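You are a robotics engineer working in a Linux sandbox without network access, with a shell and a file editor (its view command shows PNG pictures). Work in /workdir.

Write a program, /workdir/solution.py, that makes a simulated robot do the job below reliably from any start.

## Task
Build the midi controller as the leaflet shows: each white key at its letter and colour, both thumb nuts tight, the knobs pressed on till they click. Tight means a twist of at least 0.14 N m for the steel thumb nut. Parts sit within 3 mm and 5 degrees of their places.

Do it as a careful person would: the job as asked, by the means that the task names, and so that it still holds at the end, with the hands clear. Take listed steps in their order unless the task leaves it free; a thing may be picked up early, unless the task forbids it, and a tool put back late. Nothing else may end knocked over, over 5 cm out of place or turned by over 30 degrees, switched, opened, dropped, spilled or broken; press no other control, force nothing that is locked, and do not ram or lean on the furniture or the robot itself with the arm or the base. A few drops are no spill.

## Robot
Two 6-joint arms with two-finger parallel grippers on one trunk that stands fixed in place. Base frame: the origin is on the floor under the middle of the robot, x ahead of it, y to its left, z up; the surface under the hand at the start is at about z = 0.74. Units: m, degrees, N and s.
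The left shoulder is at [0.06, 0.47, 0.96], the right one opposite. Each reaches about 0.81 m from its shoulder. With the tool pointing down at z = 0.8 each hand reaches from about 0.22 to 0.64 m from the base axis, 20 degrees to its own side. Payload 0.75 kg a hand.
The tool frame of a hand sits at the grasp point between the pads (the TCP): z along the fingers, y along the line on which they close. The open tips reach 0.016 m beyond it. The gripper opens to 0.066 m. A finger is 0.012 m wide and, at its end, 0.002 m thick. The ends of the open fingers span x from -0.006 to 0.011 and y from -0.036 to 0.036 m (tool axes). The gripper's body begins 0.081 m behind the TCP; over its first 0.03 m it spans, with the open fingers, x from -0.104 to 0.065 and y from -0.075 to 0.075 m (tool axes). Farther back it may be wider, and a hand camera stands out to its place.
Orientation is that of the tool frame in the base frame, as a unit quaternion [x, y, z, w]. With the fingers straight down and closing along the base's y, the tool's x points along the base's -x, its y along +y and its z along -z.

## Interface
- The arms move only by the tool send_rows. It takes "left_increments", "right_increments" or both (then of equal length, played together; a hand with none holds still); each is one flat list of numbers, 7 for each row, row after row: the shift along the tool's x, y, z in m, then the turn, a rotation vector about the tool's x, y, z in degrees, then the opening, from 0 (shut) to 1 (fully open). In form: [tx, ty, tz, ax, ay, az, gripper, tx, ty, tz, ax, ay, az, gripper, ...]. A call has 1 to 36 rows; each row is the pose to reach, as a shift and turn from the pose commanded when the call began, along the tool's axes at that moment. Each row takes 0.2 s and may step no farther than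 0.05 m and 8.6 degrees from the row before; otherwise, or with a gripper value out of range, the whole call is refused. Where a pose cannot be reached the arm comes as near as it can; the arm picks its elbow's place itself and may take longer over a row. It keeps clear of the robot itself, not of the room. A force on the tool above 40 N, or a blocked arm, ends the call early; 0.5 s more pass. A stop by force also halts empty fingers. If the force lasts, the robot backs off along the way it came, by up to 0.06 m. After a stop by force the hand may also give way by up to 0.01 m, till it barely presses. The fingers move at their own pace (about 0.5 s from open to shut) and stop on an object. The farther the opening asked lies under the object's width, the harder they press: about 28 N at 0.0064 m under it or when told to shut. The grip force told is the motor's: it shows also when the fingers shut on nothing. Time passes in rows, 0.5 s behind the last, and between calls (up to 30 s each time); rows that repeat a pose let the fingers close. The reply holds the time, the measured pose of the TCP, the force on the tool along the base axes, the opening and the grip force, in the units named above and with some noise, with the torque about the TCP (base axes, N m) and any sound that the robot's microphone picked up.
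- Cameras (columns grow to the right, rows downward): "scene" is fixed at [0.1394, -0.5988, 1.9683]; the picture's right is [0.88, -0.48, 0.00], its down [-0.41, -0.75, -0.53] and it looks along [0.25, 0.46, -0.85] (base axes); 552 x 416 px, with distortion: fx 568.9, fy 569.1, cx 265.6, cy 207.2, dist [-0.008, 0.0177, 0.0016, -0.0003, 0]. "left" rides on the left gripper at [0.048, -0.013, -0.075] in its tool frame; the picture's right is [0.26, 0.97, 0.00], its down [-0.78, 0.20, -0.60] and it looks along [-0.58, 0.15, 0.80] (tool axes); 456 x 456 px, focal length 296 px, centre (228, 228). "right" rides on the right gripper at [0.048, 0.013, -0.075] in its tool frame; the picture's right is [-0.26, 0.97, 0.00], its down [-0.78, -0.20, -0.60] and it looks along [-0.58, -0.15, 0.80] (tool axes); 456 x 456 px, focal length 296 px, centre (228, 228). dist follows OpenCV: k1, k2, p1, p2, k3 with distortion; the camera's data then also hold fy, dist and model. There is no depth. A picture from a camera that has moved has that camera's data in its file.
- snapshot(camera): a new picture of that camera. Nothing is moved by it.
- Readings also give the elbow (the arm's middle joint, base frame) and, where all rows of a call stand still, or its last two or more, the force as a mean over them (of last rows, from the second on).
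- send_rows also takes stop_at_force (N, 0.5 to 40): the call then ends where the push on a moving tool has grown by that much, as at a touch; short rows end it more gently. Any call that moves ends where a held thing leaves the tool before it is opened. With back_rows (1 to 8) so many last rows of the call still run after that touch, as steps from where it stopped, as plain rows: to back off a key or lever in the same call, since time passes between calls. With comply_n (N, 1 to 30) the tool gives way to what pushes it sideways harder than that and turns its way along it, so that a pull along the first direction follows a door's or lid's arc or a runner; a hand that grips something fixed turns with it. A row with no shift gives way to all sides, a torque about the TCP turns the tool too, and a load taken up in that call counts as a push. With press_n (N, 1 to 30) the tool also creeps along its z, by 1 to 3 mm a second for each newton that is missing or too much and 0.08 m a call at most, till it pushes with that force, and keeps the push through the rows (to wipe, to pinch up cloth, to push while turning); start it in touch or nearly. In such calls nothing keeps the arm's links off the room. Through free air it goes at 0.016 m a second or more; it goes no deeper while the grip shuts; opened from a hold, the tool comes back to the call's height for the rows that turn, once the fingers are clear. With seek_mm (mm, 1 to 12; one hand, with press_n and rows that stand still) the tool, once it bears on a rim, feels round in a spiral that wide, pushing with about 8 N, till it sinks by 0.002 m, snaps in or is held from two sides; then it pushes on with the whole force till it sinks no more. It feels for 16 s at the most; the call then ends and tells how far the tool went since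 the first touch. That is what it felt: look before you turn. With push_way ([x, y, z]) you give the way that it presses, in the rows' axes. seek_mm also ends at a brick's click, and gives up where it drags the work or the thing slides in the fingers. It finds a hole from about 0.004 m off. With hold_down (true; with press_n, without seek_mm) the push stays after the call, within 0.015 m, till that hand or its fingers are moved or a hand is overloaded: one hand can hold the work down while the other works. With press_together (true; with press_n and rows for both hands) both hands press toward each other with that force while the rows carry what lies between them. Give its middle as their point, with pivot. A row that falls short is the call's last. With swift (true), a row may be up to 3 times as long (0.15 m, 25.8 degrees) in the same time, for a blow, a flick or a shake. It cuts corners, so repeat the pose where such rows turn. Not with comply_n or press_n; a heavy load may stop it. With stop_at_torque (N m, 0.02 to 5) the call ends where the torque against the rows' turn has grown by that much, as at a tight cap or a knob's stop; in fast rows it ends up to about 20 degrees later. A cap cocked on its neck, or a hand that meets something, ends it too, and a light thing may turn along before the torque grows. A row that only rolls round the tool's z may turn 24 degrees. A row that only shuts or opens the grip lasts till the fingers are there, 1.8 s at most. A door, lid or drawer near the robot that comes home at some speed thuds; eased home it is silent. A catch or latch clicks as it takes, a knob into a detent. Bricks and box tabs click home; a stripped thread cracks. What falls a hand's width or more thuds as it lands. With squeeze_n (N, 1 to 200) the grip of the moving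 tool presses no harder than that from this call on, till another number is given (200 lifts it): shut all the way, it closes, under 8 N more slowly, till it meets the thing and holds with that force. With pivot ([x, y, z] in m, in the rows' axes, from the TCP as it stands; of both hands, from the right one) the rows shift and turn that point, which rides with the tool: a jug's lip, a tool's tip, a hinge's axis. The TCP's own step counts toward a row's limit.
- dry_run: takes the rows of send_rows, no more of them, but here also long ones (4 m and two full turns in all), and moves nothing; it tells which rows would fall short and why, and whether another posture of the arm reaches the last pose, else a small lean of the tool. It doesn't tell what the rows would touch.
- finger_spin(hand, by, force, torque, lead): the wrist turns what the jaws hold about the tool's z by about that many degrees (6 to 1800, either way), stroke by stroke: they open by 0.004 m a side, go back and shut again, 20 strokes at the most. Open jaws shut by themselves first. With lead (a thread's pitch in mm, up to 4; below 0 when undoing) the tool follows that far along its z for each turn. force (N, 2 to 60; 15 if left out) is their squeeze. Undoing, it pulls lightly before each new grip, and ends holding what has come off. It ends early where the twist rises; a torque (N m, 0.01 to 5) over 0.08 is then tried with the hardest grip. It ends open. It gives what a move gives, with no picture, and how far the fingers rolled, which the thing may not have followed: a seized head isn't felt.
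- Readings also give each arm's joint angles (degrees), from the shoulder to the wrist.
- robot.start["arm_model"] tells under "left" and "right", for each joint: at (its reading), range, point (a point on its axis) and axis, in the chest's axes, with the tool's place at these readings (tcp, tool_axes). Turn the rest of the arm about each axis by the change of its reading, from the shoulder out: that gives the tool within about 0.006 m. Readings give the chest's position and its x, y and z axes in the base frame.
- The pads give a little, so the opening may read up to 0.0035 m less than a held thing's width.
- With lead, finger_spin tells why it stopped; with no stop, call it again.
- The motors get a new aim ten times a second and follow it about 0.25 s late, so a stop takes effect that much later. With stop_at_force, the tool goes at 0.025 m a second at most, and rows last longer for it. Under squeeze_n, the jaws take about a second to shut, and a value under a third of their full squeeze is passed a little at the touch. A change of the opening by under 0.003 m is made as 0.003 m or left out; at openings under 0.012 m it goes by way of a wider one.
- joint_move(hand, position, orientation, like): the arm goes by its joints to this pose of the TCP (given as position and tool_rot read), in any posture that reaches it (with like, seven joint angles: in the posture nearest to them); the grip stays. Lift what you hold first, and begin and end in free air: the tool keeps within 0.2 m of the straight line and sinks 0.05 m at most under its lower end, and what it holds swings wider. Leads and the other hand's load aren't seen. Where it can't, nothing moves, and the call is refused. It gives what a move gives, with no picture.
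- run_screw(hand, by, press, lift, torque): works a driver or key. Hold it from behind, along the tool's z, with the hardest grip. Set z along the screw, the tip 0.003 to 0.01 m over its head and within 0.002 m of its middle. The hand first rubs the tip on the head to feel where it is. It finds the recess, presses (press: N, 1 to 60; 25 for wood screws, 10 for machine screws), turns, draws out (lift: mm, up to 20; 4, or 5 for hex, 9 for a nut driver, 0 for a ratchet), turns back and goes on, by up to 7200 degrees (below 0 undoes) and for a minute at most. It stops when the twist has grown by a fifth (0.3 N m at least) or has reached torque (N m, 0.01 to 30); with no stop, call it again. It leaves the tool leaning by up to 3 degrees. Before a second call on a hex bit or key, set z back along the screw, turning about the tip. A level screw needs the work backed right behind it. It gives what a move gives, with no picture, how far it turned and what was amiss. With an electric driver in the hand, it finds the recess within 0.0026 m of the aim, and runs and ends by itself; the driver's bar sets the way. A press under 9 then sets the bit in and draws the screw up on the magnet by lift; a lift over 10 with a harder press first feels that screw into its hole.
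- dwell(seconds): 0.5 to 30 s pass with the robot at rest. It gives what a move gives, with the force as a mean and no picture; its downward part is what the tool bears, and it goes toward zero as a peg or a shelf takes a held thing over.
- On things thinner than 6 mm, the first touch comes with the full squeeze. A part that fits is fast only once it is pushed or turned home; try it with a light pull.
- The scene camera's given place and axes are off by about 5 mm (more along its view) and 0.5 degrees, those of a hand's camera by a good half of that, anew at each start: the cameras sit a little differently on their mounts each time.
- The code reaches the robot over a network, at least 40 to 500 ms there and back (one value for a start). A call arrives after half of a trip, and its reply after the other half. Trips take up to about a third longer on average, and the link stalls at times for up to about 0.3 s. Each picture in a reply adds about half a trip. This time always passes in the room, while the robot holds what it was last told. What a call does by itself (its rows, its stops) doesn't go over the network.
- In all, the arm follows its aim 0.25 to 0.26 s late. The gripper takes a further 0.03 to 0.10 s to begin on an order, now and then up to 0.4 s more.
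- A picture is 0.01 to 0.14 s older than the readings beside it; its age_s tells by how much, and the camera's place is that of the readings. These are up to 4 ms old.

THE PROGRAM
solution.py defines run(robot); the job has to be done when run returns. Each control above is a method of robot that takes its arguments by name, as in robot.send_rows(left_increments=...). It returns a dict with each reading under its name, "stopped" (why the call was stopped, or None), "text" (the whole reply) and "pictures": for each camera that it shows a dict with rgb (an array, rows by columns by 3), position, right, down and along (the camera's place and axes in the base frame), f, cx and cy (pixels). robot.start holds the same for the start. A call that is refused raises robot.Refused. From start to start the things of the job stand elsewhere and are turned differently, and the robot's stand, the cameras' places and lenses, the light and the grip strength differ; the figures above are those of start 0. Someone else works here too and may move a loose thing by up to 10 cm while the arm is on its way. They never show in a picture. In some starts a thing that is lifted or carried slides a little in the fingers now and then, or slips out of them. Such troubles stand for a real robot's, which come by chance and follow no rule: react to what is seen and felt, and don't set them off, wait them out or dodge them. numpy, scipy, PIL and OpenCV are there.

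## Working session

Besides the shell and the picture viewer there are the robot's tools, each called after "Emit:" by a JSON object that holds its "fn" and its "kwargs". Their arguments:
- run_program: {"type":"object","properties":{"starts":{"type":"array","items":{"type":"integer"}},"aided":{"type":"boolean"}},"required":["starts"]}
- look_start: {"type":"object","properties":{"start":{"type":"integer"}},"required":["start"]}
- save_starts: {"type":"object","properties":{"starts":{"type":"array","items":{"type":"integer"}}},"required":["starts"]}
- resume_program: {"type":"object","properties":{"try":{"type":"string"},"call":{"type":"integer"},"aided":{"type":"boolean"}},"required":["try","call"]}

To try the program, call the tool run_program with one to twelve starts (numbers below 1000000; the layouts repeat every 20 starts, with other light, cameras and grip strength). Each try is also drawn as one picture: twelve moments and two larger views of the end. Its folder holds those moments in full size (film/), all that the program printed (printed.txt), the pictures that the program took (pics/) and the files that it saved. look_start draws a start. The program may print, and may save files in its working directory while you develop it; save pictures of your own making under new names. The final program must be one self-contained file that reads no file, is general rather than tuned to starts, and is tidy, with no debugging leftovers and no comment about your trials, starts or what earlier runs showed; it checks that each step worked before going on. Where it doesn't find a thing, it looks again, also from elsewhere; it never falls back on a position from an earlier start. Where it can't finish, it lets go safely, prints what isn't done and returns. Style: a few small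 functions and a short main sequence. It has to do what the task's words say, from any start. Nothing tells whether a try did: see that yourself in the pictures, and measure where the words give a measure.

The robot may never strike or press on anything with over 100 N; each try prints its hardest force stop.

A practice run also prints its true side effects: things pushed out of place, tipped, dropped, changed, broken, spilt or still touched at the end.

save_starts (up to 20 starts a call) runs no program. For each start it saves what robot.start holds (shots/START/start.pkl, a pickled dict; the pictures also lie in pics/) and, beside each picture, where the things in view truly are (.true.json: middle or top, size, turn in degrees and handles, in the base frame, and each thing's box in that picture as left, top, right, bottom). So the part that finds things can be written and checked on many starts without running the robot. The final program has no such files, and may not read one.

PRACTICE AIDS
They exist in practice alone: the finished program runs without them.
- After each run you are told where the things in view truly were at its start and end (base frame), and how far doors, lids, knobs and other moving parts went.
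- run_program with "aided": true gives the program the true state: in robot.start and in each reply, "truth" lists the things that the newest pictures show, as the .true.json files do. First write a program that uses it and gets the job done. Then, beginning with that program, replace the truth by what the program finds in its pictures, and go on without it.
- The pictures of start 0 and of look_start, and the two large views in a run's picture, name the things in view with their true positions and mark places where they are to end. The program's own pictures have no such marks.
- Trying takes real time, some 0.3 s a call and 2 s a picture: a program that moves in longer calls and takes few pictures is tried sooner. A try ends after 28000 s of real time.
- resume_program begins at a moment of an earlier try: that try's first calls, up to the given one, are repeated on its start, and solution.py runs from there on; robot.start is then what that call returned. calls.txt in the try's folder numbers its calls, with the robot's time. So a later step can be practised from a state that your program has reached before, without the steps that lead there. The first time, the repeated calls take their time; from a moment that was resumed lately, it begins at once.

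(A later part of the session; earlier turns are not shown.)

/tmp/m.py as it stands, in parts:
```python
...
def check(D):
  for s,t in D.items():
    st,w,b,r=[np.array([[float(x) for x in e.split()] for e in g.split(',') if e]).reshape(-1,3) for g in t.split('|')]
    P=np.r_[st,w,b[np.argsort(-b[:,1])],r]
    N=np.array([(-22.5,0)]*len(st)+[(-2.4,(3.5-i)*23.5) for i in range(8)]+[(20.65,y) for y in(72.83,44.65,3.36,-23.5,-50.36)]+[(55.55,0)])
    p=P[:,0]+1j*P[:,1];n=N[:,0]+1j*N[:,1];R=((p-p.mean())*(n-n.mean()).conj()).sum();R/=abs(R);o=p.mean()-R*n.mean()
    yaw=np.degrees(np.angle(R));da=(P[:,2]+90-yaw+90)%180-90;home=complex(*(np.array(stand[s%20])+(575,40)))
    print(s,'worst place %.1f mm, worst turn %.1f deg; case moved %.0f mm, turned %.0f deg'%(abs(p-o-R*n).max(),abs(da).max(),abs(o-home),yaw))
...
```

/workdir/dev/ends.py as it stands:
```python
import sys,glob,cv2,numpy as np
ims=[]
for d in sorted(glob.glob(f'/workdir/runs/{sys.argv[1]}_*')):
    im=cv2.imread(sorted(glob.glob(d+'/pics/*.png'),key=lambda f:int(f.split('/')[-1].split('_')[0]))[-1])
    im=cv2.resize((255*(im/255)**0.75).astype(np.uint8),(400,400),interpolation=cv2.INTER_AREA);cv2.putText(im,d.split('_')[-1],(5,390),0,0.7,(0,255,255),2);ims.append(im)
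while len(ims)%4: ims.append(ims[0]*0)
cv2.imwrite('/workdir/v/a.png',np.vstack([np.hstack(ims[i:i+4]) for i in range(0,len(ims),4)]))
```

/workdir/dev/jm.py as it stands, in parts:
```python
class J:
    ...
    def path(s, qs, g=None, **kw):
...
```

Emit:
{"fn": "run_program", "kwargs": {"starts": [700,701,703,705,709,711,712,713,714,716,718,719]}}

```text
start 700: the program ran to its end; ended at 3130 s after 2069 calls; force stops 0; side effects: none; picture: runs/046_start700/film.png
truly, at the start (base frame, m): contact strip middle [0.5, -0.2, 0.762], turned -90.0 degrees; low c key middle [0.627, 0.333, 0.756], turned 92.0 degrees; black key middle [0.615, -0.12, 0.761], turned -90.0 degrees; d key middle [0.452, 0.251, 0.756], turned -90.0 degrees; black key middle [0.615, -0.161, 0.761], turned -90.0 degrees; e key middle [0.617, 0.199, 0.756], turned -90.0 degrees; f key middle [0.404, 0.462, 0.747], turned 149.0 degrees; black key middle [0.615, -0.202, 0.761], turned -90.0 degrees; g key middle [0.452, 0.199, 0.756], turned -90.0 degrees; black key middle [0.615, -0.243, 0.761], turned -90.0 degrees; a key middle [0.62, 0.282, 0.756], turned -93.0 degrees; black key middle [0.626, -0.295, 0.761], turned -60.0 degrees; b key middle [0.452, 0.303, 0.756], turned -90.0 degrees; high c key middle [0.619, 0.397, 0.754], turned 82.0 degrees; control rail middle [0.417, 0.04, 0.768], turned -90.0 degrees; steel thumb nut middle [0.459, -0.129, 0.757], turned -44.0 degrees
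truly, at the end (base frame, m): low c key middle [0.565, 0.126, 0.776], turned -89.0 degrees; black key middle [0.591, 0.021, 0.781], turned -90.0 degrees; d key middle [0.566, 0.102, 0.776], turned -89.0 degrees; black key middle [0.591, -0.006, 0.781], turned -90.0 degrees; e key middle [0.566, 0.079, 0.776], turned -89.0 degrees; f key middle [0.567, 0.055, 0.776], turned -89.0 degrees; black key middle [0.589, 0.089, 0.781], turned -88.0 degrees; g key middle [0.567, 0.033, 0.776], turned -89.0 degrees; black key middle [0.59, 0.048, 0.781], turned -89.0 degrees; a key middle [0.568, 0.009, 0.776], turned -89.0 degrees; black key middle [0.589, 0.117, 0.781], turned -88.0 degrees; b key middle [0.568, -0.014, 0.776], turned -89.0 degrees; high c key middle [0.568, -0.038, 0.776], turned -89.0 degrees; control rail middle [0.626, 0.046, 0.8], turned -89.0 degrees; steel thumb nut middle [0.627, -0.062, 0.807], turned -2.0 degrees; steel thumb nut middle [0.624, 0.151, 0.807], turned 173.0 degrees
contact strip: in place
C key: in place
D key: the fingers missed
D key: in place
E key: in place
F key: in place
G key: in place
A key: in place
B key: in place
high C key: in place
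C# key: in place
D# key: in place
F# key: in place
G# key: in place
A# key: the A# key does not seem to sit right
A# key: in place
control rail: in place
left thumb nut: stopped in row 1 (left hand): the held thing left the tool; the commanded pose is now the measured one
left thumb nut: twist 0.41 N m
left thumb nut: in place
right thumb nut: twist 0.35 N m
right thumb nut: in place
orange knob: in place
green knob: in place
The controller is built.

start 701: the program ran to its end; ended at 2814 s after 1786 calls; force stops 0; side effects: none; picture: runs/046_start701/film.png
truly, at the start (base frame, m): contact strip middle [0.45, -0.2, 0.762], turned -90.0 degrees; low c key middle [0.567, 0.303, 0.756], turned -90.0 degrees; black key middle [0.565, -0.12, 0.761], turned -90.0 degrees; d key middle [0.402, 0.251, 0.756], turned -90.0 degrees; black key middle [0.565, -0.161, 0.761], turned -90.0 degrees; e key middle [0.567, 0.199, 0.756], turned -90.0 degrees; f key middle [0.39, 0.469, 0.747], turned -53.0 degrees; black key middle [0.565, -0.202, 0.761], turned -90.0 degrees; g key middle [0.402, 0.199, 0.756], turned -90.0 degrees; black key middle [0.565, -0.243, 0.761], turned -90.0 degrees; a key middle [0.567, 0.251, 0.756], turned -90.0 degrees; black key middle [0.433, -0.4, 0.752], turned 167.0 degrees; b key middle [0.379, 0.291, 0.756], turned -89.0 degrees; high c key middle [0.593, 0.417, 0.753], turned 50.0 degrees; control rail middle [0.367, 0.04, 0.768], turned -90.0 degrees; steel thumb nut middle [0.377, -0.112, 0.757], turned 138.0 degrees
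truly, at the end (base frame, m): contact strip middle [0.485, 0.038, 0.764], turned 88.0 degrees; low c key middle [0.507, 0.119, 0.776], turned -91.0 degrees; black key middle [0.528, 0.041, 0.781], turned -92.0 degrees; d key middle [0.506, 0.096, 0.776], turned -92.0 degrees; black key middle [0.529, 0.081, 0.781], turned -91.0 degrees; e key middle [0.506, 0.072, 0.776], turned -91.0 degrees; f key middle [0.505, 0.049, 0.776], turned -92.0 degrees; black key middle [0.527, 0.014, 0.781], turned -92.0 degrees; g key middle [0.504, 0.026, 0.776], turned -92.0 degrees; black key middle [0.527, -0.013, 0.781], turned -93.0 degrees; a key middle [0.504, 0.003, 0.776], turned -92.0 degrees; black key middle [0.53, 0.109, 0.781], turned -90.0 degrees; b key middle [0.503, -0.021, 0.776], turned -92.0 degrees; high c key middle [0.502, -0.044, 0.776], turned -92.0 degrees; control rail middle [0.563, 0.036, 0.8], turned -92.0 degrees; steel thumb nut middle [0.566, 0.142, 0.807], turned 40.0 degrees
contact strip: in place
C key: in place
D key: in place
E key: in place
F key: in place
G key: in place
A key: in place
B key: in place
high C key: in place
C# key: in place
D# key: in place
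F# key: in place
G# key: in place
A# key: in place
control rail: in place
left thumb nut: twist 0.33 N m
left thumb nut: in place
right thumb nut: twist 0.39 N m
right thumb nut: in place
orange knob: in place
green knob: in place
The controller is built.

start 703: the program ran to its end; ended at 3512 s after 1951 calls; force stops 0; side effects: none; picture: runs/046_start703/film.png
truly, at the start (base frame, m): contact strip middle [0.45, -0.3, 0.762], turned -90.0 degrees; low c key middle [0.567, 0.203, 0.756], turned -90.0 degrees; black key middle [0.565, -0.22, 0.761], turned -90.0 degrees; d key middle [0.402, 0.151, 0.756], turned -90.0 degrees; black key middle [0.565, -0.261, 0.761], turned -90.0 degrees; e key middle [0.567, 0.099, 0.756], turned -90.0 degrees; f key middle [0.373, 0.348, 0.747], turned 132.0 degrees; black key middle [0.565, -0.302, 0.761], turned -90.0 degrees; g key middle [0.402, 0.099, 0.756], turned -90.0 degrees; black key middle [0.565, -0.343, 0.761], turned -90.0 degrees; a key middle [0.567, 0.151, 0.756], turned -90.0 degrees; black key middle [0.525, -0.399, 0.761], turned -114.0 degrees; b key middle [0.402, 0.203, 0.756], turned -90.0 degrees; high c key middle [0.632, 0.341, 0.747], turned 78.0 degrees; control rail middle [0.367, -0.06, 0.768], turned -90.0 degrees; steel thumb nut middle [0.399, -0.22, 0.757], turned 28.0 degrees
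truly, at the end (base frame, m): low c key middle [0.521, -0.005, 0.776], turned -96.0 degrees; black key middle [0.536, -0.085, 0.781], turned -96.0 degrees; d key middle [0.519, -0.028, 0.776], turned -96.0 degrees; black key middle [0.54, -0.045, 0.781], turned -95.0 degrees; e key middle [0.516, -0.051, 0.776], turned -96.0 degrees; f key middle [0.514, -0.075, 0.776], turned -96.0 degrees; black key middle [0.53, -0.138, 0.781], turned -97.0 degrees; g key middle [0.511, -0.097, 0.776], turned -96.0 degrees; black key middle [0.533, -0.111, 0.781], turned -96.0 degrees; a key middle [0.509, -0.12, 0.776], turned -96.0 degrees; black key middle [0.543, -0.016, 0.781], turned -95.0 degrees; b key middle [0.506, -0.144, 0.776], turned -96.0 degrees; high c key middle [0.503, -0.167, 0.776], turned -96.0 degrees; control rail middle [0.57, -0.092, 0.8], turned -96.0 degrees; steel thumb nut middle [0.582, 0.013, 0.807], turned -85.0 degrees; steel thumb nut middle [0.559, -0.198, 0.807], turned 16.0 degrees
contact strip: in place
C key: in place
D key: in place
E key: in place
F key: in place
G key: the fingers missed
G key: in place
A key: in place
B key: in place
high C key: in place
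C# key: in place
D# key: in place
F# key: in place
G# key: the G# key has turned in the fingers
G# key: in place
A# key: in place
control rail: the control rail has turned in the fingers
control rail: in place
left thumb nut: twist 0.39 N m
left thumb nut: in place
right thumb nut: twist 0.37 N m
right thumb nut: in place
orange knob: in place
green knob: in place
The controller is built.

start 705: the program ran to its end; ended at 2707 s after 1661 calls; force stops 0; side effects: none; picture: runs/046_start705/film.png
truly, at the start (base frame, m): contact strip middle [0.4, -0.2, 0.762], turned -90.0 degrees; low c key middle [0.517, 0.303, 0.756], turned -90.0 degrees; black key middle [0.515, -0.12, 0.761], turned -90.0 degrees; d key middle [0.352, 0.251, 0.756], turned -90.0 degrees; black key middle [0.517, -0.172, 0.761], turned 91.0 degrees; e key middle [0.517, 0.199, 0.756], turned -90.0 degrees; f key middle [0.347, 0.429, 0.753], turned 151.0 degrees; black key middle [0.515, -0.202, 0.761], turned -90.0 degrees; g key middle [0.352, 0.199, 0.756], turned -90.0 degrees; black key middle [0.515, -0.243, 0.761], turned -90.0 degrees; a key middle [0.524, 0.257, 0.756], turned -81.0 degrees; black key middle [0.494, -0.422, 0.752], turned 37.0 degrees; b key middle [0.352, 0.303, 0.756], turned -90.0 degrees; high c key middle [0.514, 0.441, 0.753], turned 165.0 degrees; control rail middle [0.317, 0.04, 0.768], turned -90.0 degrees; steel thumb nut middle [0.325, -0.123, 0.757], turned -90.0 degrees
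truly, at the end (base frame, m): contact strip middle [0.45, 0.041, 0.764], turned 87.0 degrees; low c key middle [0.474, 0.122, 0.776], turned -93.0 degrees; black key middle [0.495, 0.083, 0.781], turned -93.0 degrees; d key middle [0.473, 0.099, 0.776], turned -93.0 degrees; black key middle [0.497, 0.111, 0.781], turned -93.0 degrees; e key middle [0.471, 0.075, 0.776], turned -93.0 degrees; f key middle [0.47, 0.052, 0.776], turned -93.0 degrees; black key middle [0.493, 0.043, 0.781], turned -93.0 degrees; g key middle [0.47, 0.029, 0.776], turned -93.0 degrees; black key middle [0.491, -0.011, 0.781], turned -94.0 degrees; a key middle [0.468, 0.006, 0.776], turned -93.0 degrees; black key middle [0.492, 0.016, 0.781], turned -93.0 degrees; b key middle [0.467, -0.018, 0.776], turned -93.0 degrees; high c key middle [0.466, -0.041, 0.776], turned -93.0 degrees; control rail middle [0.527, 0.037, 0.8], turned -93.0 degrees; steel thumb nut middle [0.522, -0.069, 0.807], turned 42.0 degrees
contact strip: in place
C key: in place
D key: in place
E key: in place
F key: in place
G key: in place
A key: in place
B key: in place
high C key: in place
C# key: in place
D# key: in place
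F# key: in place
G# key: in place
A# key: in place
control rail: in place
left thumb nut: stopped in row 3 (left hand): the held thing left the tool; the commanded pose is now the measured one
left thumb nut: twist 0.33 N m
left thumb nut: in place
right thumb nut: twist 0.31 N m
right thumb nut: in place
orange knob: in place
green knob: in place
The controller is built.

start 709: the program ran to its end; ended at 2504 s after 1696 calls; force stops 0; side effects: none; picture: runs/046_start709/film.png
truly, at the start (base frame, m): contact strip middle [0.4, -0.25, 0.762], turned -90.0 degrees; low c key middle [0.517, 0.253, 0.756], turned -90.0 degrees; black key middle [0.508, -0.157, 0.761], turned 96.0 degrees; d key middle [0.352, 0.201, 0.756], turned -90.0 degrees; black key middle [0.515, -0.211, 0.761], turned -90.0 degrees; e key middle [0.517, 0.149, 0.756], turned -90.0 degrees; f key middle [0.386, 0.374, 0.754], turned -165.0 degrees; black key middle [0.515, -0.252, 0.761], turned -90.0 degrees; g key middle [0.352, 0.149, 0.756], turned -90.0 degrees; black key middle [0.515, -0.293, 0.761], turned -90.0 degrees; a key middle [0.54, 0.2, 0.756], turned 98.0 degrees; black key middle [0.4, -0.455, 0.752], turned -8.0 degrees; b key middle [0.352, 0.253, 0.756], turned -90.0 degrees; high c key middle [0.561, 0.372, 0.753], turned 145.0 degrees; control rail middle [0.317, -0.01, 0.768], turned -90.0 degrees; steel thumb nut middle [0.305, -0.177, 0.757], turned 169.0 degrees
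truly, at the end (base frame, m): contact strip middle [0.442, -0.008, 0.764], turned 90.0 degrees; low c key middle [0.464, 0.073, 0.776], turned -90.0 degrees; black key middle [0.487, 0.064, 0.781], turned -90.0 degrees; d key middle [0.464, 0.05, 0.776], turned -90.0 degrees; black key middle [0.487, -0.006, 0.781], turned -90.0 degrees; e key middle [0.464, 0.026, 0.776], turned -91.0 degrees; f key middle [0.463, 0.003, 0.776], turned -90.0 degrees; black key middle [0.486, -0.033, 0.781], turned -91.0 degrees; g key middle [0.463, -0.021, 0.776], turned -91.0 degrees; black key middle [0.486, -0.059, 0.781], turned -91.0 degrees; a key middle [0.463, -0.044, 0.776], turned -90.0 degrees; black key middle [0.487, 0.036, 0.781], turned -90.0 degrees; b key middle [0.463, -0.068, 0.776], turned -90.0 degrees; high c key middle [0.462, -0.091, 0.776], turned -90.0 degrees; control rail middle [0.521, -0.01, 0.8], turned -91.0 degrees; steel thumb nut middle [0.52, -0.116, 0.807], turned -104.0 degrees
contact strip: in place
C key: in place
D key: in place
E key: in place
F key: in place
G key: in place
A key: in place
B key: in place
high C key: in place
C# key: in place
D# key: in place
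F# key: in place
G# key: the G# key has turned in the fingers
G# key: in place
A# key: in place
control rail: in place
left thumb nut: twist 0.35 N m
left thumb nut: in place
right thumb nut: twist 0.33 N m
right thumb nut: in place
orange knob: the orange knob does not seem to sit right
orange knob: in place
green knob: in place
The controller is built.

start 711: the program ran to its end; ended at 2629 s after 1781 calls; force stops 0; side effects: none; picture: runs/046_start711/film.png
truly, at the start (base frame, m): contact strip middle [0.45, -0.2, 0.762], turned -90.0 degrees; low c key middle [0.567, 0.303, 0.756], turned -90.0 degrees; black key middle [0.609, -0.111, 0.761], turned 100.0 degrees; d key middle [0.402, 0.251, 0.756], turned -90.0 degrees; black key middle [0.565, -0.161, 0.761], turned -90.0 degrees; e key middle [0.567, 0.199, 0.756], turned -90.0 degrees; f key middle [0.423, 0.396, 0.756], turned -47.0 degrees; black key middle [0.565, -0.202, 0.761], turned -90.0 degrees; g key middle [0.402, 0.199, 0.756], turned -90.0 degrees; black key middle [0.565, -0.243, 0.761], turned -90.0 degrees; a key middle [0.567, 0.251, 0.756], turned -90.0 degrees; black key middle [0.642, -0.372, 0.752], turned -56.0 degrees; b key middle [0.402, 0.303, 0.756], turned -90.0 degrees; high c key middle [0.563, 0.427, 0.753], turned -136.0 degrees; control rail middle [0.367, 0.04, 0.768], turned -90.0 degrees; steel thumb nut middle [0.4, -0.134, 0.757], turned -172.0 degrees
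truly, at the end (base frame, m): contact strip middle [0.485, 0.04, 0.764], turned -91.0 degrees; low c key middle [0.507, 0.121, 0.776], turned -91.0 degrees; black key middle [0.53, 0.111, 0.781], turned -90.0 degrees; d key middle [0.507, 0.097, 0.776], turned -91.0 degrees; black key middle [0.53, 0.083, 0.781], turned -90.0 degrees; e key middle [0.506, 0.074, 0.776], turned -91.0 degrees; f key middle [0.506, 0.051, 0.776], turned -91.0 degrees; black key middle [0.529, 0.042, 0.781], turned -92.0 degrees; g key middle [0.505, 0.028, 0.776], turned -91.0 degrees; black key middle [0.528, 0.016, 0.781], turned -92.0 degrees; a key middle [0.505, 0.004, 0.776], turned -91.0 degrees; black key middle [0.528, -0.011, 0.781], turned -92.0 degrees; b key middle [0.504, -0.019, 0.776], turned -91.0 degrees; high c key middle [0.504, -0.043, 0.776], turned -91.0 degrees; control rail middle [0.564, 0.038, 0.8], turned -91.0 degrees; steel thumb nut middle [0.562, -0.069, 0.807], turned 11.0 degrees
contact strip: in place
C key: in place
D key: in place
E key: in place
F key: in place
G key: in place
A key: in place
B key: in place
high C key: in place
C# key: in place
D# key: in place
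F# key: in place
G# key: in place
A# key: in place
control rail: in place
left thumb nut: twist 0.42 N m
left thumb nut: in place
right thumb nut: the right thumb nut is not where it was
right thumb nut: twist 0.43 N m
right thumb nut: in place
orange knob: in place
green knob: in place
The controller is built.

start 712: the program ran to its end; ended at 3265 s after 2058 calls; force stops 0; side effects: none; picture: runs/046_start712/film.png
truly, at the start (base frame, m): contact strip middle [0.5, -0.2, 0.762], turned -90.0 degrees; low c key middle [0.617, 0.303, 0.756], turned -90.0 degrees; black key middle [0.615, -0.12, 0.761], turned -90.0 degrees; d key middle [0.452, 0.251, 0.756], turned -90.0 degrees; black key middle [0.615, -0.161, 0.761], turned -90.0 degrees; e key middle [0.617, 0.199, 0.756], turned -90.0 degrees; f key middle [0.408, 0.384, 0.756], turned 54.0 degrees; black key middle [0.624, -0.207, 0.761], turned 94.0 degrees; g key middle [0.452, 0.199, 0.756], turned -90.0 degrees; black key middle [0.615, -0.243, 0.761], turned -90.0 degrees; a key middle [0.617, 0.251, 0.756], turned -90.0 degrees; black key middle [0.615, -0.287, 0.761], turned 103.0 degrees; b key middle [0.452, 0.303, 0.756], turned -90.0 degrees; high c key middle [0.603, 0.43, 0.753], turned -24.0 degrees; control rail middle [0.417, 0.04, 0.768], turned -90.0 degrees; steel thumb nut middle [0.371, -0.137, 0.757], turned -173.0 degrees
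truly, at the end (base frame, m): contact strip middle [0.537, 0.044, 0.764], turned 93.0 degrees; low c key middle [0.553, 0.125, 0.776], turned -87.0 degrees; black key middle [0.581, 0.022, 0.781], turned -88.0 degrees; d key middle [0.554, 0.102, 0.776], turned -87.0 degrees; black key middle [0.58, 0.049, 0.781], turned -87.0 degrees; e key middle [0.555, 0.079, 0.776], turned -87.0 degrees; f key middle [0.556, 0.055, 0.776], turned -87.0 degrees; black key middle [0.577, 0.117, 0.781], turned -86.0 degrees; g key middle [0.557, 0.033, 0.776], turned -87.0 degrees; black key middle [0.582, -0.005, 0.781], turned -88.0 degrees; a key middle [0.558, 0.009, 0.776], turned -87.0 degrees; black key middle [0.578, 0.089, 0.781], turned -86.0 degrees; b key middle [0.559, -0.014, 0.776], turned -87.0 degrees; high c key middle [0.561, -0.038, 0.776], turned -87.0 degrees; control rail middle [0.616, 0.047, 0.8], turned -87.0 degrees; steel thumb nut middle [0.61, 0.153, 0.807], turned 143.0 degrees
contact strip: in place
C key: in place
D key: in place
E key: in place
F key: in place
G key: in place
A key: in place
B key: in place
high C key: in place
C# key: in place
D# key: in place
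F# key: in place
G# key: in place
A# key: in place
control rail: in place
left thumb nut: twist 0.37 N m
left thumb nut: in place
right thumb nut: the right thumb nut is not to be seen in its place
right thumb nut: twist 0.43 N m
right thumb nut: in place
orange knob: in place
green knob: in place
The controller is built.

start 713: the program ran to its end; ended at 3801 s after 2166 calls; force stops 0; side effects: none; picture: runs/046_start713/film.png
truly, at the start (base frame, m): contact strip middle [0.45, -0.3, 0.762], turned -90.0 degrees; low c key middle [0.567, 0.203, 0.756], turned -90.0 degrees; black key middle [0.565, -0.22, 0.761], turned -90.0 degrees; d key middle [0.402, 0.151, 0.756], turned -90.0 degrees; black key middle [0.565, -0.261, 0.761], turned -90.0 degrees; e key middle [0.567, 0.099, 0.756], turned -90.0 degrees; f key middle [0.366, 0.359, 0.747], turned 112.0 degrees; black key middle [0.565, -0.302, 0.761], turned -90.0 degrees; g key middle [0.359, 0.111, 0.756], turned 85.0 degrees; black key middle [0.565, -0.343, 0.761], turned -90.0 degrees; a key middle [0.567, 0.151, 0.756], turned -90.0 degrees; black key middle [0.645, -0.474, 0.752], turned -136.0 degrees; b key middle [0.402, 0.203, 0.756], turned -90.0 degrees; high c key middle [0.559, 0.364, 0.747], turned -127.0 degrees; control rail middle [0.367, -0.06, 0.768], turned -90.0 degrees; steel thumb nut middle [0.394, -0.233, 0.757], turned -78.0 degrees
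truly, at the end (base frame, m): contact strip middle [0.493, -0.057, 0.764], turned 91.0 degrees; low c key middle [0.512, 0.024, 0.776], turned -89.0 degrees; black key middle [0.536, -0.013, 0.781], turned -88.0 degrees; d key middle [0.512, 0.001, 0.776], turned -89.0 degrees; black key middle [0.537, -0.08, 0.781], turned -90.0 degrees; e key middle [0.512, -0.023, 0.776], turned -89.0 degrees; f key middle [0.513, -0.045, 0.776], turned -89.0 degrees; black key middle [0.536, -0.053, 0.781], turned -90.0 degrees; g key middle [0.513, -0.069, 0.776], turned -89.0 degrees; black key middle [0.537, -0.107, 0.781], turned -90.0 degrees; a key middle [0.513, -0.092, 0.776], turned -89.0 degrees; black key middle [0.535, 0.016, 0.781], turned -88.0 degrees; b key middle [0.514, -0.115, 0.776], turned -89.0 degrees; high c key middle [0.514, -0.139, 0.776], turned -89.0 degrees; control rail middle [0.572, -0.056, 0.8], turned -89.0 degrees; steel thumb nut middle [0.573, -0.163, 0.807], turned 123.0 degrees
control rail: stopped in row 5 (right hand): the held thing left the tool; the commanded pose is now the measured one
contact strip: stopped in row 5 (right hand): the held thing left the tool; the commanded pose is now the measured one
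contact strip: in place
C key: stopped in row 8 (left hand): the held thing left the tool; the commanded pose is now the measured one
C key: in place
D key: in place
E key: the fingers missed
E key: in place
F key: in place
G key: in place
A key: in place
B key: in place
high C key: in place
C# key: in place
D# key: the D# key has turned in the fingers
D# key: in place
F# key: the F# key does not go down
F# key: in place
G# key: in place
A# key: in place
control rail: in place
left thumb nut: twist 0.39 N m
left thumb nut: in place
right thumb nut: twist 0.35 N m
right thumb nut: in place
orange knob: in place
green knob: in place
The controller is built.

start 714: the program ran to its end; ended at 2687 s after 1761 calls; force stops 0; side effects: none; picture: runs/046_start714/film.png
truly, at the start (base frame, m): contact strip middle [0.45, -0.2, 0.762], turned -90.0 degrees; low c key middle [0.567, 0.303, 0.756], turned -90.0 degrees; black key middle [0.565, -0.12, 0.761], turned -90.0 degrees; d key middle [0.402, 0.251, 0.756], turned -90.0 degrees; black key middle [0.565, -0.161, 0.761], turned -90.0 degrees; e key middle [0.567, 0.199, 0.756], turned -90.0 degrees; f key middle [0.493, 0.496, 0.747], turned -96.0 degrees; black key middle [0.623, -0.211, 0.761], turned -92.0 degrees; g key middle [0.402, 0.199, 0.756], turned -90.0 degrees; black key middle [0.565, -0.243, 0.761], turned -90.0 degrees; a key middle [0.567, 0.251, 0.756], turned -90.0 degrees; black key middle [0.609, -0.374, 0.752], turned -157.0 degrees; b key middle [0.402, 0.303, 0.756], turned -90.0 degrees; high c key middle [0.594, 0.381, 0.756], turned 122.0 degrees; control rail middle [0.367, 0.04, 0.768], turned -90.0 degrees; steel thumb nut middle [0.348, -0.119,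 0.757], turned 92.0 degrees
truly, at the end (base frame, m): low c key middle [0.514, 0.119, 0.776], turned -92.0 degrees; black key middle [0.534, 0.04, 0.781], turned -93.0 degrees; d key middle [0.513, 0.096, 0.776], turned -93.0 degrees; black key middle [0.535, 0.081, 0.781], turned -91.0 degrees; e key middle [0.512, 0.072, 0.776], turned -93.0 degrees; f key middle [0.511, 0.049, 0.776], turned -92.0 degrees; black key middle [0.532, 0.014, 0.781], turned -93.0 degrees; g key middle [0.51, 0.026, 0.776], turned -93.0 degrees; black key middle [0.531, -0.013, 0.781], turned -93.0 degrees; a key middle [0.509, 0.003, 0.776], turned -93.0 degrees; black key middle [0.537, 0.109, 0.781], turned -91.0 degrees; b key middle [0.508, -0.021, 0.776], turned -93.0 degrees; high c key middle [0.507, -0.044, 0.776], turned -93.0 degrees; control rail middle [0.568, 0.035, 0.8], turned -93.0 degrees; steel thumb nut middle [0.564, -0.071, 0.807], turned 140.0 degrees; steel thumb nut middle [0.574, 0.141, 0.807], turned 83.0 degrees
contact strip: in place
C key: in place
D key: in place
E key: in place
F key: in place
G key: in place
A key: in place
B key: in place
high C key: in place
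C# key: in place
D# key: in place
F# key: in place
G# key: in place
A# key: in place
control rail: in place
left thumb nut: twist 0.32 N m
left thumb nut: in place
right thumb nut: twist 0.42 N m
right thumb nut: in place
orange knob: in place
green knob: the green knob is not where it was
green knob: in place
The controller is built.

start 716: the program ran to its end; ended at 2553 s after 1794 calls; force stops 0; side effects: none; picture: runs/046_start716/film.png
truly, at the start (base frame, m): contact strip middle [0.4, -0.25, 0.762], turned -90.0 degrees; low c key middle [0.516, 0.244, 0.756], turned 89.0 degrees; black key middle [0.515, -0.17, 0.761], turned -90.0 degrees; d key middle [0.352, 0.201, 0.756], turned -90.0 degrees; black key middle [0.515, -0.211, 0.761], turned -90.0 degrees; e key middle [0.517, 0.149, 0.756], turned -90.0 degrees; f key middle [0.39, 0.441, 0.747], turned -88.0 degrees; black key middle [0.558, -0.241, 0.761], turned 88.0 degrees; g key middle [0.352, 0.149, 0.756], turned -90.0 degrees; black key middle [0.515, -0.293, 0.761], turned -90.0 degrees; a key middle [0.517, 0.201, 0.756], turned -90.0 degrees; black key middle [0.593, -0.444, 0.752], turned 167.0 degrees; b key middle [0.352, 0.253, 0.756], turned -90.0 degrees; high c key middle [0.498, 0.347, 0.756], turned -30.0 degrees; control rail middle [0.317, -0.01, 0.768], turned -90.0 degrees; steel thumb nut middle [0.283, -0.175, 0.757], turned 75.0 degrees
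truly, at the end (base frame, m): contact strip middle [0.442, -0.009, 0.764], turned -90.0 degrees; low c key middle [0.463, 0.073, 0.776], turned -90.0 degrees; black key middle [0.485, -0.059, 0.781], turned -90.0 degrees; d key middle [0.463, 0.049, 0.776], turned -90.0 degrees; black key middle [0.486, -0.006, 0.781], turned -90.0 degrees; e key middle [0.462, 0.026, 0.776], turned -90.0 degrees; f key middle [0.463, 0.003, 0.776], turned -90.0 degrees; black key middle [0.486, 0.064, 0.781], turned -90.0 degrees; g key middle [0.462, -0.021, 0.776], turned -90.0 degrees; black key middle [0.485, -0.033, 0.781], turned -90.0 degrees; a key middle [0.462, -0.044, 0.776], turned -90.0 degrees; black key middle [0.486, 0.035, 0.781], turned -90.0 degrees; b key middle [0.462, -0.067, 0.776], turned -90.0 degrees; high c key middle [0.462, -0.091, 0.776], turned -90.0 degrees; control rail middle [0.521, -0.01, 0.8], turned -90.0 degrees; steel thumb nut middle [0.52, -0.116, 0.807], turned -108.0 degrees
contact strip: in place
C key: in place
D key: in place
E key: the fingers missed
E key: in place
F key: in place
G key: in place
A key: in place
B key: in place
high C key: in place
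C# key: in place
D# key: in place
F# key: in place
G# key: the G# key has turned in the fingers
G# key: in place
A# key: in place
control rail: in place
left thumb nut: twist 0.45 N m
left thumb nut: in place
right thumb nut: twist 0.44 N m
right thumb nut: in place
orange knob: in place
green knob: in place
The controller is built.

start 718: the program ran to its end; ended at 3372 s after 2058 calls; force stops 0; side effects: none; picture: runs/046_start718/film.png
truly, at the start (base frame, m): contact strip middle [0.45, -0.3, 0.762], turned -90.0 degrees; low c key middle [0.615, 0.204, 0.756], turned -99.0 degrees; black key middle [0.538, -0.21, 0.761], turned -79.0 degrees; d key middle [0.402, 0.151, 0.756], turned -90.0 degrees; black key middle [0.565, -0.261, 0.761], turned -90.0 degrees; e key middle [0.567, 0.099, 0.756], turned -90.0 degrees; f key middle [0.401, 0.356, 0.747], turned -110.0 degrees; black key middle [0.565, -0.302, 0.761], turned -90.0 degrees; g key middle [0.402, 0.099, 0.756], turned -90.0 degrees; black key middle [0.565, -0.343, 0.761], turned -90.0 degrees; a key middle [0.567, 0.151, 0.756], turned -90.0 degrees; black key middle [0.563, -0.431, 0.746], turned 91.0 degrees; b key middle [0.402, 0.203, 0.756], turned -90.0 degrees; high c key middle [0.563, 0.332, 0.753], turned 163.0 degrees; control rail middle [0.367, -0.06, 0.768], turned -90.0 degrees; steel thumb nut middle [0.375, -0.223, 0.757], turned -90.0 degrees
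truly, at the end (base frame, m): contact strip middle [0.491, -0.052, 0.764], turned -86.0 degrees; low c key middle [0.506, 0.031, 0.776], turned -86.0 degrees; black key middle [0.534, -0.046, 0.781], turned -87.0 degrees; d key middle [0.508, 0.007, 0.776], turned -86.0 degrees; black key middle [0.532, -0.005, 0.781], turned -86.0 degrees; e key middle [0.509, -0.016, 0.776], turned -86.0 degrees; f key middle [0.511, -0.04, 0.776], turned -86.0 degrees; black key middle [0.53, 0.023, 0.781], turned -85.0 degrees; g key middle [0.512, -0.062, 0.776], turned -86.0 degrees; black key middle [0.536, -0.073, 0.781], turned -87.0 degrees; a key middle [0.514, -0.085, 0.776], turned -86.0 degrees; black key middle [0.538, -0.099, 0.781], turned -88.0 degrees; b key middle [0.515, -0.109, 0.776], turned -86.0 degrees; high c key middle [0.516, -0.132, 0.776], turned -86.0 degrees; control rail middle [0.571, -0.046, 0.8], turned -86.0 degrees; steel thumb nut middle [0.563, 0.059, 0.807], turned -24.0 degrees
contact strip: stopped in row 5 (right hand): the held thing left the tool; the commanded pose is now the measured one
contact strip: in place
C key: in place
D key: in place
E key: in place
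F key: in place
G key: stopped in row 1 (right hand): the held thing left the tool; the commanded pose is now the measured one
G key: in place
A key: stopped in row 5 (right hand): the held thing left the tool; the commanded pose is now the measured one
A key: in place
B key: in place
high C key: in place
C# key: the C# key has turned in the fingers
C# key: in place
D# key: in place
F# key: in place
G# key: in place
A# key: in place
control rail: in place
left thumb nut: twist 0.35 N m
left thumb nut: in place
right thumb nut: twist 0.41 N m
right thumb nut: in place
orange knob: in place
green knob: in place
The controller is built.

start 719: the program ran to its end; ended at 2408 s after 1654 calls; force stops 0; side effects: none; picture: runs/046_start719/film.png
truly, at the start (base frame, m): contact strip middle [0.4, -0.3, 0.762], turned -90.0 degrees; low c key middle [0.517, 0.203, 0.756], turned -90.0 degrees; black key middle [0.545, -0.222, 0.761], turned -90.0 degrees; d key middle [0.352, 0.151, 0.756], turned -90.0 degrees; black key middle [0.525, -0.255, 0.761], turned 92.0 degrees; e key middle [0.517, 0.099, 0.756], turned -90.0 degrees; f key middle [0.382, 0.289, 0.757], turned 136.0 degrees; black key middle [0.515, -0.302, 0.761], turned -90.0 degrees; g key middle [0.352, 0.099, 0.756], turned -90.0 degrees; black key middle [0.515, -0.343, 0.761], turned -90.0 degrees; a key middle [0.517, 0.151, 0.756], turned -90.0 degrees; black key middle [0.604, -0.473, 0.752], turned -54.0 degrees; b key middle [0.352, 0.203, 0.756], turned -90.0 degrees; high c key middle [0.533, 0.303, 0.754], turned -61.0 degrees; control rail middle [0.317, -0.06, 0.768], turned -90.0 degrees; steel thumb nut middle [0.434, -0.288, 0.757], turned -89.0 degrees
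truly, at the end (base frame, m): contact strip middle [0.446, -0.059, 0.764], turned -90.0 degrees; low c key middle [0.466, 0.023, 0.776], turned -90.0 degrees; black key middle [0.49, -0.015, 0.781], turned -90.0 degrees; d key middle [0.466, -0.001, 0.776], turned -90.0 degrees; black key middle [0.49, 0.013, 0.781], turned -90.0 degrees; e key middle [0.466, -0.024, 0.776], turned -90.0 degrees; f key middle [0.466, -0.048, 0.776], turned -90.0 degrees; black key middle [0.489, -0.056, 0.781], turned -90.0 degrees; g key middle [0.466, -0.071, 0.776], turned -90.0 degrees; black key middle [0.489, -0.109, 0.781], turned -90.0 degrees; a key middle [0.466, -0.094, 0.776], turned -90.0 degrees; black key middle [0.489, -0.083, 0.781], turned -90.0 degrees; b key middle [0.466, -0.118, 0.776], turned -90.0 degrees; high c key middle [0.466, -0.141, 0.776], turned -90.0 degrees; control rail middle [0.525, -0.059, 0.8], turned -90.0 degrees; steel thumb nut middle [0.524, 0.047, 0.807], turned 109.0 degrees
contact strip: in place
C key: in place
D key: in place
E key: in place
F key: in place
G key: in place
A key: in place
B key: in place
high C key: the fingers missed
high C key: in place
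C# key: in place
D# key: in place
F# key: in place
G# key: in place
A# key: in place
control rail: stopped in row 5 (right hand): the held thing left the tool; the commanded pose is now the measured one
control rail: in place
left thumb nut: twist 0.49 N m
left thumb nut: in place
right thumb nut: twist 0.39 N m
right thumb nut: in place
orange knob: in place
green knob: in place
The controller is built.
```

```bash
cd /workdir; python3 dev/ends.py 046; cat /tmp/m.py | head -40; cat /tmp/v.py
```

```text
import numpy as np,sys
# per start: strip | C D E F G A B hiC | blacks | rail   (x y turn), heights were all at their seated values
D={
123:"490 -57 92|507 26 -88,508 2 -88,509 -21 -88,509 -44 -88,510 -68 -88,511 -90 -88,511 -114 -88,512 -137 -88|532 -11 -87,533 -52 -88,531 17 -87,533 -78 -89,534 -105 -90|569 -53 -88",
127:"496 -66 -93|520 14 -93,518 -10 -93,517 -33 -93,516 -56 -93,515 -79 -93,514 -103 -93,513 -126 -93,512 -150 -93|541 -25 -92,539 -65 -92,538 -92 -93,536 -119 -93,542 3 -91|575 -72 -93",
133:"496 -58 91|515 23 -89,515 0 -89,516 -24 -89,516 -47 -89,516 -70 -89,517 -93 -89,517 -117 -89,518 -140 -89|539 -14 -88,539 -54 -89,540 -81 -89,540 -108 -90,538 14 -88|576 -58 -89",
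124:"549 -13 90|569 69 -90,569 45 -90,569 22 -90,569 -1 -90,569 -24 -90,569 -47 -90,569 -71 -90,569 -94 -90|593 60 -89,593 -10 -90,593 -36 -91,593 -63 -91,593 31 -89|629 -13 -90",
128:"491 -55 -87|507 27 -87,508 4 -87,509 -20 -87,510 -43 -87,511 -66 -87,512 -89 -87,513 -112 -87,515 -136 -87|534 -50 -88,532 -9 -86,536 -103 -89,531 19 -86,535 -77 -88|570 -51 -87",
122:"|451 -33 -87,452 -57 -87,454 -80 -87,455 -103 -87,456 -127 -87,456 -150 -87,457 -173 -87,459 -197 -87|475 -42 -87,477 -70 -86,479 -137 -87,481 -164 -87,479 -110 -87|513 -113 -87",
125:"434 37 89|456 119 -91,455 96 -91,455 73 -91,455 50 -91,454 26 -91,454 2 -91,454 -21 -91,454 -44 -91|478 14 -91,478 82 -91,478 41 -92,477 -13 -91,479 110 -92|512 36 -91",
129:"439 -8 90|460 73 -90,460 50 -90,460 26 -90,459 3 -90,459 -20 -90,460 -44 -90,460 -67 -89,460 -90 -90|483 64 -90,483 -5 -91,483 -32 -90,483 -59 -90,483 36 -90|518 -9 -90",
135:"447 -62 -91|468 20 -91,468 -3 -91,467 -27 -91,466 -50 -91,467 -74 -91,466 -97 -91,466 -121 -91,465 -144 -91|490 -86 -91,490 -59 -91,491 -18 -91,489 -113 -91,491 10 -91|525 -63 -91",
136:"445 -9 90|465 74 -90,465 50 -90,466 27 -90,466 4 -90,466 -20 -90,466 -43 -90,466 -67 -90,466 -90 -90|489 -59 -90,489 -5 -90,489 65 -90,489 -32 -90,489 37 -90|524 -7 -89",
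137:"|468 21 -91,467 -3 -91,467 -26 -91,467 -50 -91,466 -73 -91,466 -97 -91,465 -120 -91,465 -144 -91|490 -17 -91,491 11 -91,490 -58 -91,489 -85 -91,489 -112 -91|525 -62 -91",
139:"444 -58 91|463 24 -89,463 0 -89,464 -23 -89,464 -47 -89,465 -70 -89,464 -94 -89,465 -117 -89,465 -141 -89|487 -55 -89,487 14 -89,487 -14 -89,487 -82 -89,488 -108 -89|523 -57 -89"}
stand={0:(0,0),10:(0,0),12:(0,0),1:(-50,0),11:(-50,0),14:(-50,0),2:(-100,-150),4:(0,-50),6:(0,-50),5:(-100,0),9:(-100,-50),16:(-100,-50)}
stand.update({k:(-50,-100) for k in(3,7,8,13,18)});stand.update({k:(-100,-100) for k in(15,17,19)})
def check(D):
  for s,t in D.items():
    st,w,b,r=[np.array([[float(x) for x in e.split()] for e in g.split(',') if e]).reshape(-1,3) for g in t.split('|')]
    P=np.r_[st,w,b[np.argsort(-b[:,1])],r]
    N=np.array([(-22.5,0)]*len(st)+[(-2.4,(3.5-i)*23.5) for i in range(8)]+[(20.65,y) for y in(72.83,44.65,3.36,-23.5,-50.36)]+[(55.55,0)])
    p=P[:,0]+1j*P[:,1];n=N[:,0]+1j*N[:,1];R=((p-p.mean())*(n-n.mean()).conj()).sum();R/=abs(R);o=p.mean()-R*n.mean()
    yaw=np.degrees(np.angle(R));da=(P[:,2]+90-yaw+90)%180-90;home=complex(*(np.array(stand[s%20])+(575,40)))
    print(s,'worst place %.1f mm, worst turn %.1f deg; case moved %.0f mm, turned %.0f deg'%(abs(p-o-R*n).max(),abs(da).max(),abs(o-home),yaw))
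if __name__=='__main__': check(D)
import glob,cv2,sys,numpy as np
d=sys.argv[1];lo,hi=int(sys.argv[2]),int(sys.argv[3])
fs=sorted([f for f in glob.glob(f'/workdir/runs/{d}/pics/*.png') if lo<=int(f.split('/')[-1].split('_')[0])<=hi],key=lambda f:int(f.split('/')[-1].split('_')[0]))
ims=[]
for f in fs:
    im=cv2.resize((255*(cv2.imread(f)/255)**0.7).astype(np.uint8),(320,320),interpolation=cv2.INTER_AREA);cv2.putText(im,f.split('/')[-1][:-4],(4,312),0,0.6,(0,255,255),2);ims.append(im)
while len(ims)%5: ims.append(ims[0]*0)
cv2.imwrite('/workdir/v/a.png',np.vstack([np.hstack(ims[i:i+5]) for i in range(0,len(ims),5)]));print(len(fs))
```

View /workdir/v/a.png

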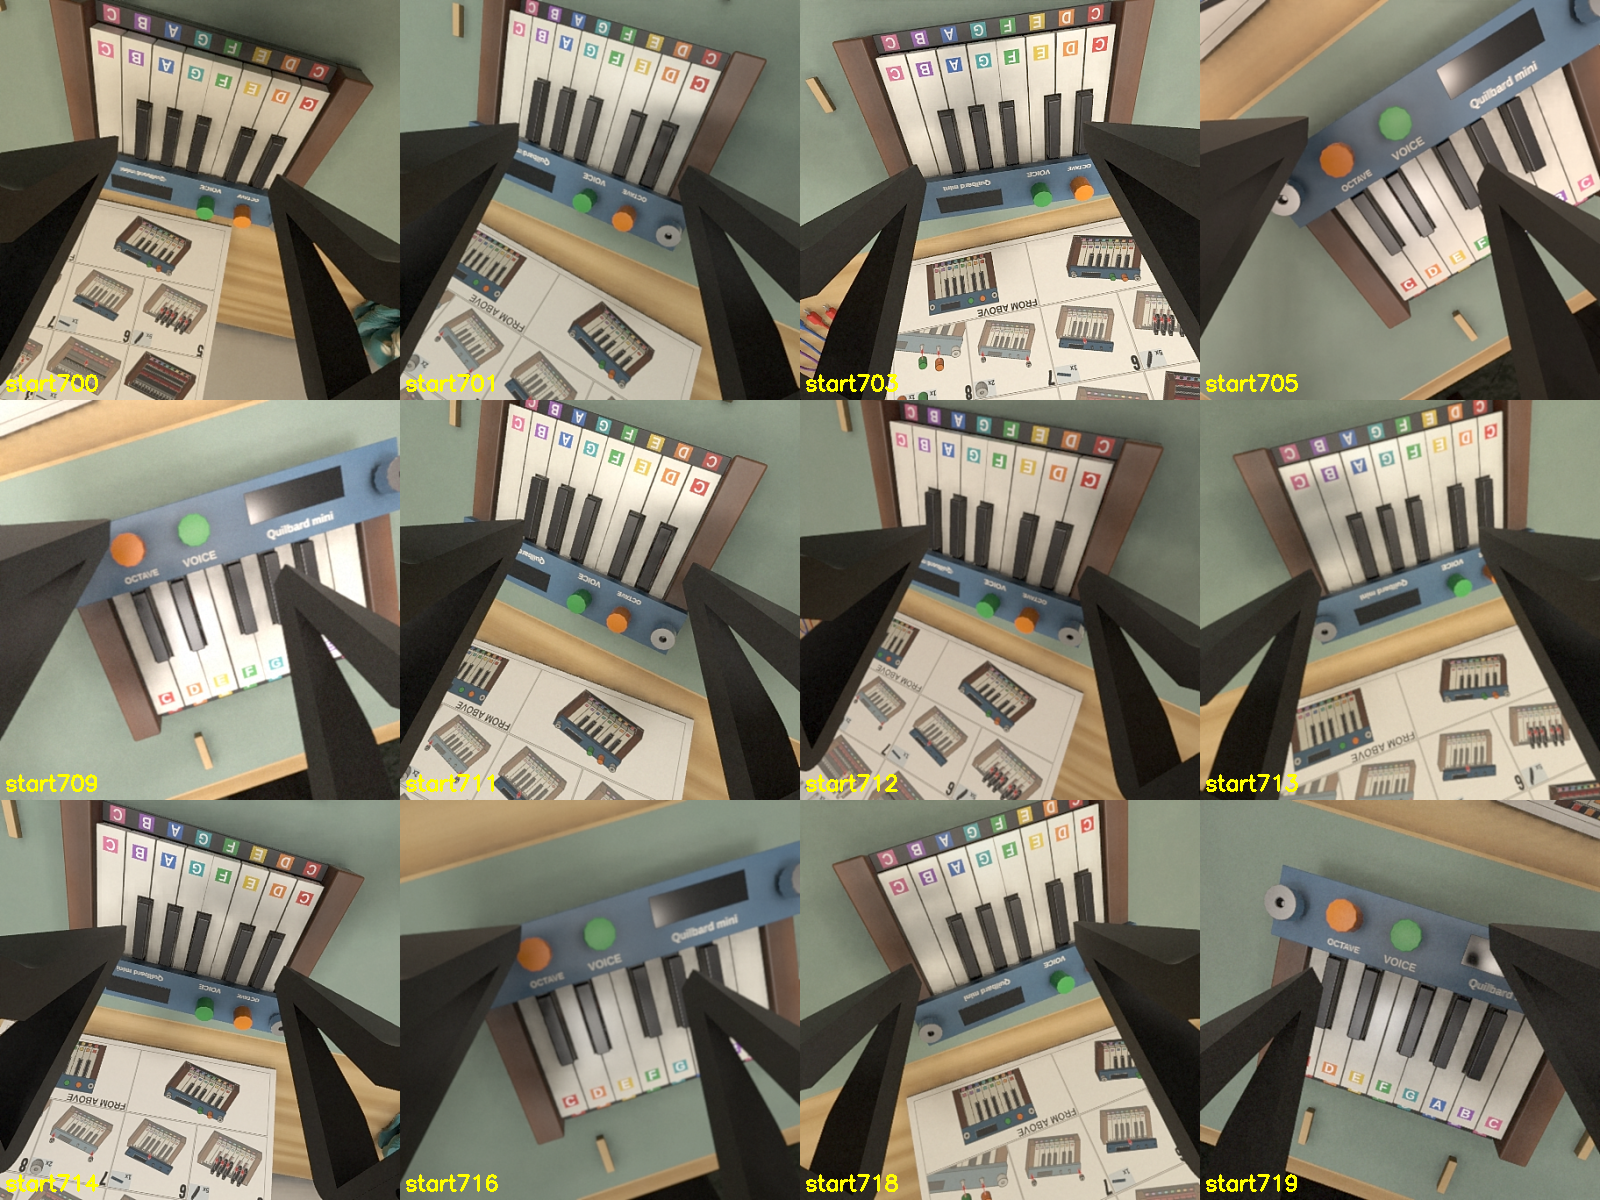

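```bash
cd /workdir; cat > /tmp/m2.py <<'E'
import sys;sys.path.insert(0,'/tmp')
from m import check
check({
700:"|565 126 -89,566 102 -89,566 79 -89,567 55 -89,567 33 -89,568 9 -89,568 -14 -89,568 -38 -89|591 21 -90,591 -6 -90,589 89 -88,590 48 -89,589 117 -88|626 46 -89",
701:"485 38 88|507 119 -91,506 96 -92,506 72 -91,505 49 -92,504 26 -92,504 3 -92,503 -21 -92,502 -44 -92|528 41 -92,529 81 -91,527 14 -92,527 -13 -93,530 109 -90|563 36 -92",
703:"|521 -5 -96,519 -28 -96,516 -51 -96,514 -75 -96,511 -97 -96,509 -120 -96,506 -144 -96,503 -167 -96|536 -85 -96,540 -45 -95,530 -138 -97,533 -111 -96,543 -16 -95|570 -92 -96",
705:"450 41 87|474 122 -93,473 99 -93,471 75 -93,470 52 -93,470 29 -93,468 6 -93,467 -18 -93,466 -41 -93|495 83 -93,497 111 -93,493 43 -93,491 -11 -94,492 16 -93|527 37 -93",
709:"442 -8 90|464 73 -90,464 50 -90,464 26 -91,463 3 -90,463 -21 -91,463 -44 -90,463 -68 -90,462 -91 -90|487 64 -90,487 -6 -90,486 -33 -91,486 -59 -91,487 36 -90|521 -10 -91",
711:"485 40 -91|507 121 -91,507 97 -91,506 74 -91,506 51 -91,505 28 -91,505 4 -91,504 -19 -91,504 -43 -91|530 111 -90,530 83 -90,529 42 -92,528 16 -92,528 -11 -92|564 38 -91",
712:"537 44 93|553 125 -87,554 102 -87,555 79 -87,556 55 -87,557 33 -87,558 9 -87,559 -14 -87,561 -38 -87|581 22 -88,580 49 -87,577 117 -86,582 -5 -88,578 89 -86|616 47 -87",
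713:"493 -57 91|512 24 -89,512 1 -89,512 -23 -89,513 -45 -89,513 -69 -89,513 -92 -89,514 -115 -89,514 -139 -89|536 -13 -88,537 -80 -90,536 -53 -90,537 -107 -90,535 16 -88|572 -56 -89",
714:"|514 119 -92,513 96 -93,512 72 -93,511 49 -92,510 26 -93,509 3 -93,508 -21 -93,507 -44 -93|534 40 -93,535 81 -91,532 14 -93,531 -13 -93,537 109 -91|568 35 -93",
716:"442 -9 -90|463 73 -90,463 49 -90,462 26 -90,463 3 -90,462 -21 -90,462 -44 -90,462 -67 -90,462 -91 -90|485 -59 -90,486 -6 -90,486 64 -90,485 -33 -90,486 35 -90|521 -10 -90",
718:"491 -52 -86|506 31 -86,508 7 -86,509 -16 -86,511 -40 -86,512 -62 -86,514 -85 -86,515 -109 -86,516 -132 -86|534 -46 -87,532 -5 -86,530 23 -85,536 -73 -87,538 -99 -88|571 -46 -86",
719:"446 -59 -90|466 23 -90,466 -1 -90,466 -24 -90,466 -48 -90,466 -71 -90,466 -94 -90,466 -118 -90,466 -141 -90|490 -15 -90,490 13 -90,489 -56 -90,489 -109 -90,489 -83 -90|525 -59 -90"})
E
python3 /tmp/m2.py; ls runs/046_start703/film; python3 - <<'E'
from PIL import Image
import glob
print([(f.split('/')[-1],Image.open(f).size) for f in sorted(glob.glob('runs/046_start703/film/*.png'))][-4:],Image.open('runs/046_start703/film.png').size)
E
awk '{printf "%s %s | ", $1, $4} END{print ""}' runs/046_start703/calls.txt | grep -o "[0-9]* snapshot" | awk '$1>1150 && $1<1560{printf "%s ",$1}'
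```

```text
700 worst place 1.3 mm, worst turn 1.1 deg; case moved 7 mm, turned 1 deg
701 worst place 0.8 mm, worst turn 1.6 deg; case moved 18 mm, turned -2 deg
703 worst place 1.0 mm, worst turn 1.2 deg; case moved 28 mm, turned -6 deg
705 worst place 1.0 mm, worst turn 1.1 deg; case moved 3 mm, turned -3 deg
709 worst place 1.3 mm, worst turn 0.7 deg; case moved 9 mm, turned -1 deg
711 worst place 1.0 mm, worst turn 1.2 deg; case moved 17 mm, turned -1 deg
712 worst place 1.3 mm, worst turn 1.4 deg; case moved 16 mm, turned 3 deg
713 worst place 1.3 mm, worst turn 1.2 deg; case moved 10 mm, turned 1 deg
714 worst place 1.0 mm, worst turn 1.5 deg; case moved 12 mm, turned -3 deg
716 worst place 0.8 mm, worst turn 0.5 deg; case moved 10 mm, turned -0 deg
718 worst place 1.9 mm, worst turn 1.6 deg; case moved 15 mm, turned 4 deg
719 worst place 1.0 mm, worst turn 0.2 deg; case moved 6 mm, turned -0 deg
00_0s.png
01_81s.png
02_146s.png
03_329s.png
04_629s.png
05_955s.png
06_1181s.png
07_1615s.png
08_2207s.png
09_2856s.png
10_3167s.png
11_3512s.png
[('08_2207s.png', (640, 400)), ('09_2856s.png', (640, 400)), ('10_3167s.png', (640, 400)), ('11_3512s.png', (640, 400))] (1280, 1000)
1158 1180 1208 1212 1215 1217 1230 1264 1267 1280 1283 1289 1293 1296 1301 1304 1313 1315 1323 1325 1333 1335 1343 1345 1353 1355 1363 1365 1373 1375 1383 1385 1393 1395 1403 1405 1413 1415 1423 1425 1433 1435 1443 1445 1453 1455 1463 1465 1473 1475 1483 1485 1493 1495 1503 1505 1513 1515 1523 1525 1533 1535 1543 1545 1550 1552 1557 1559 
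```

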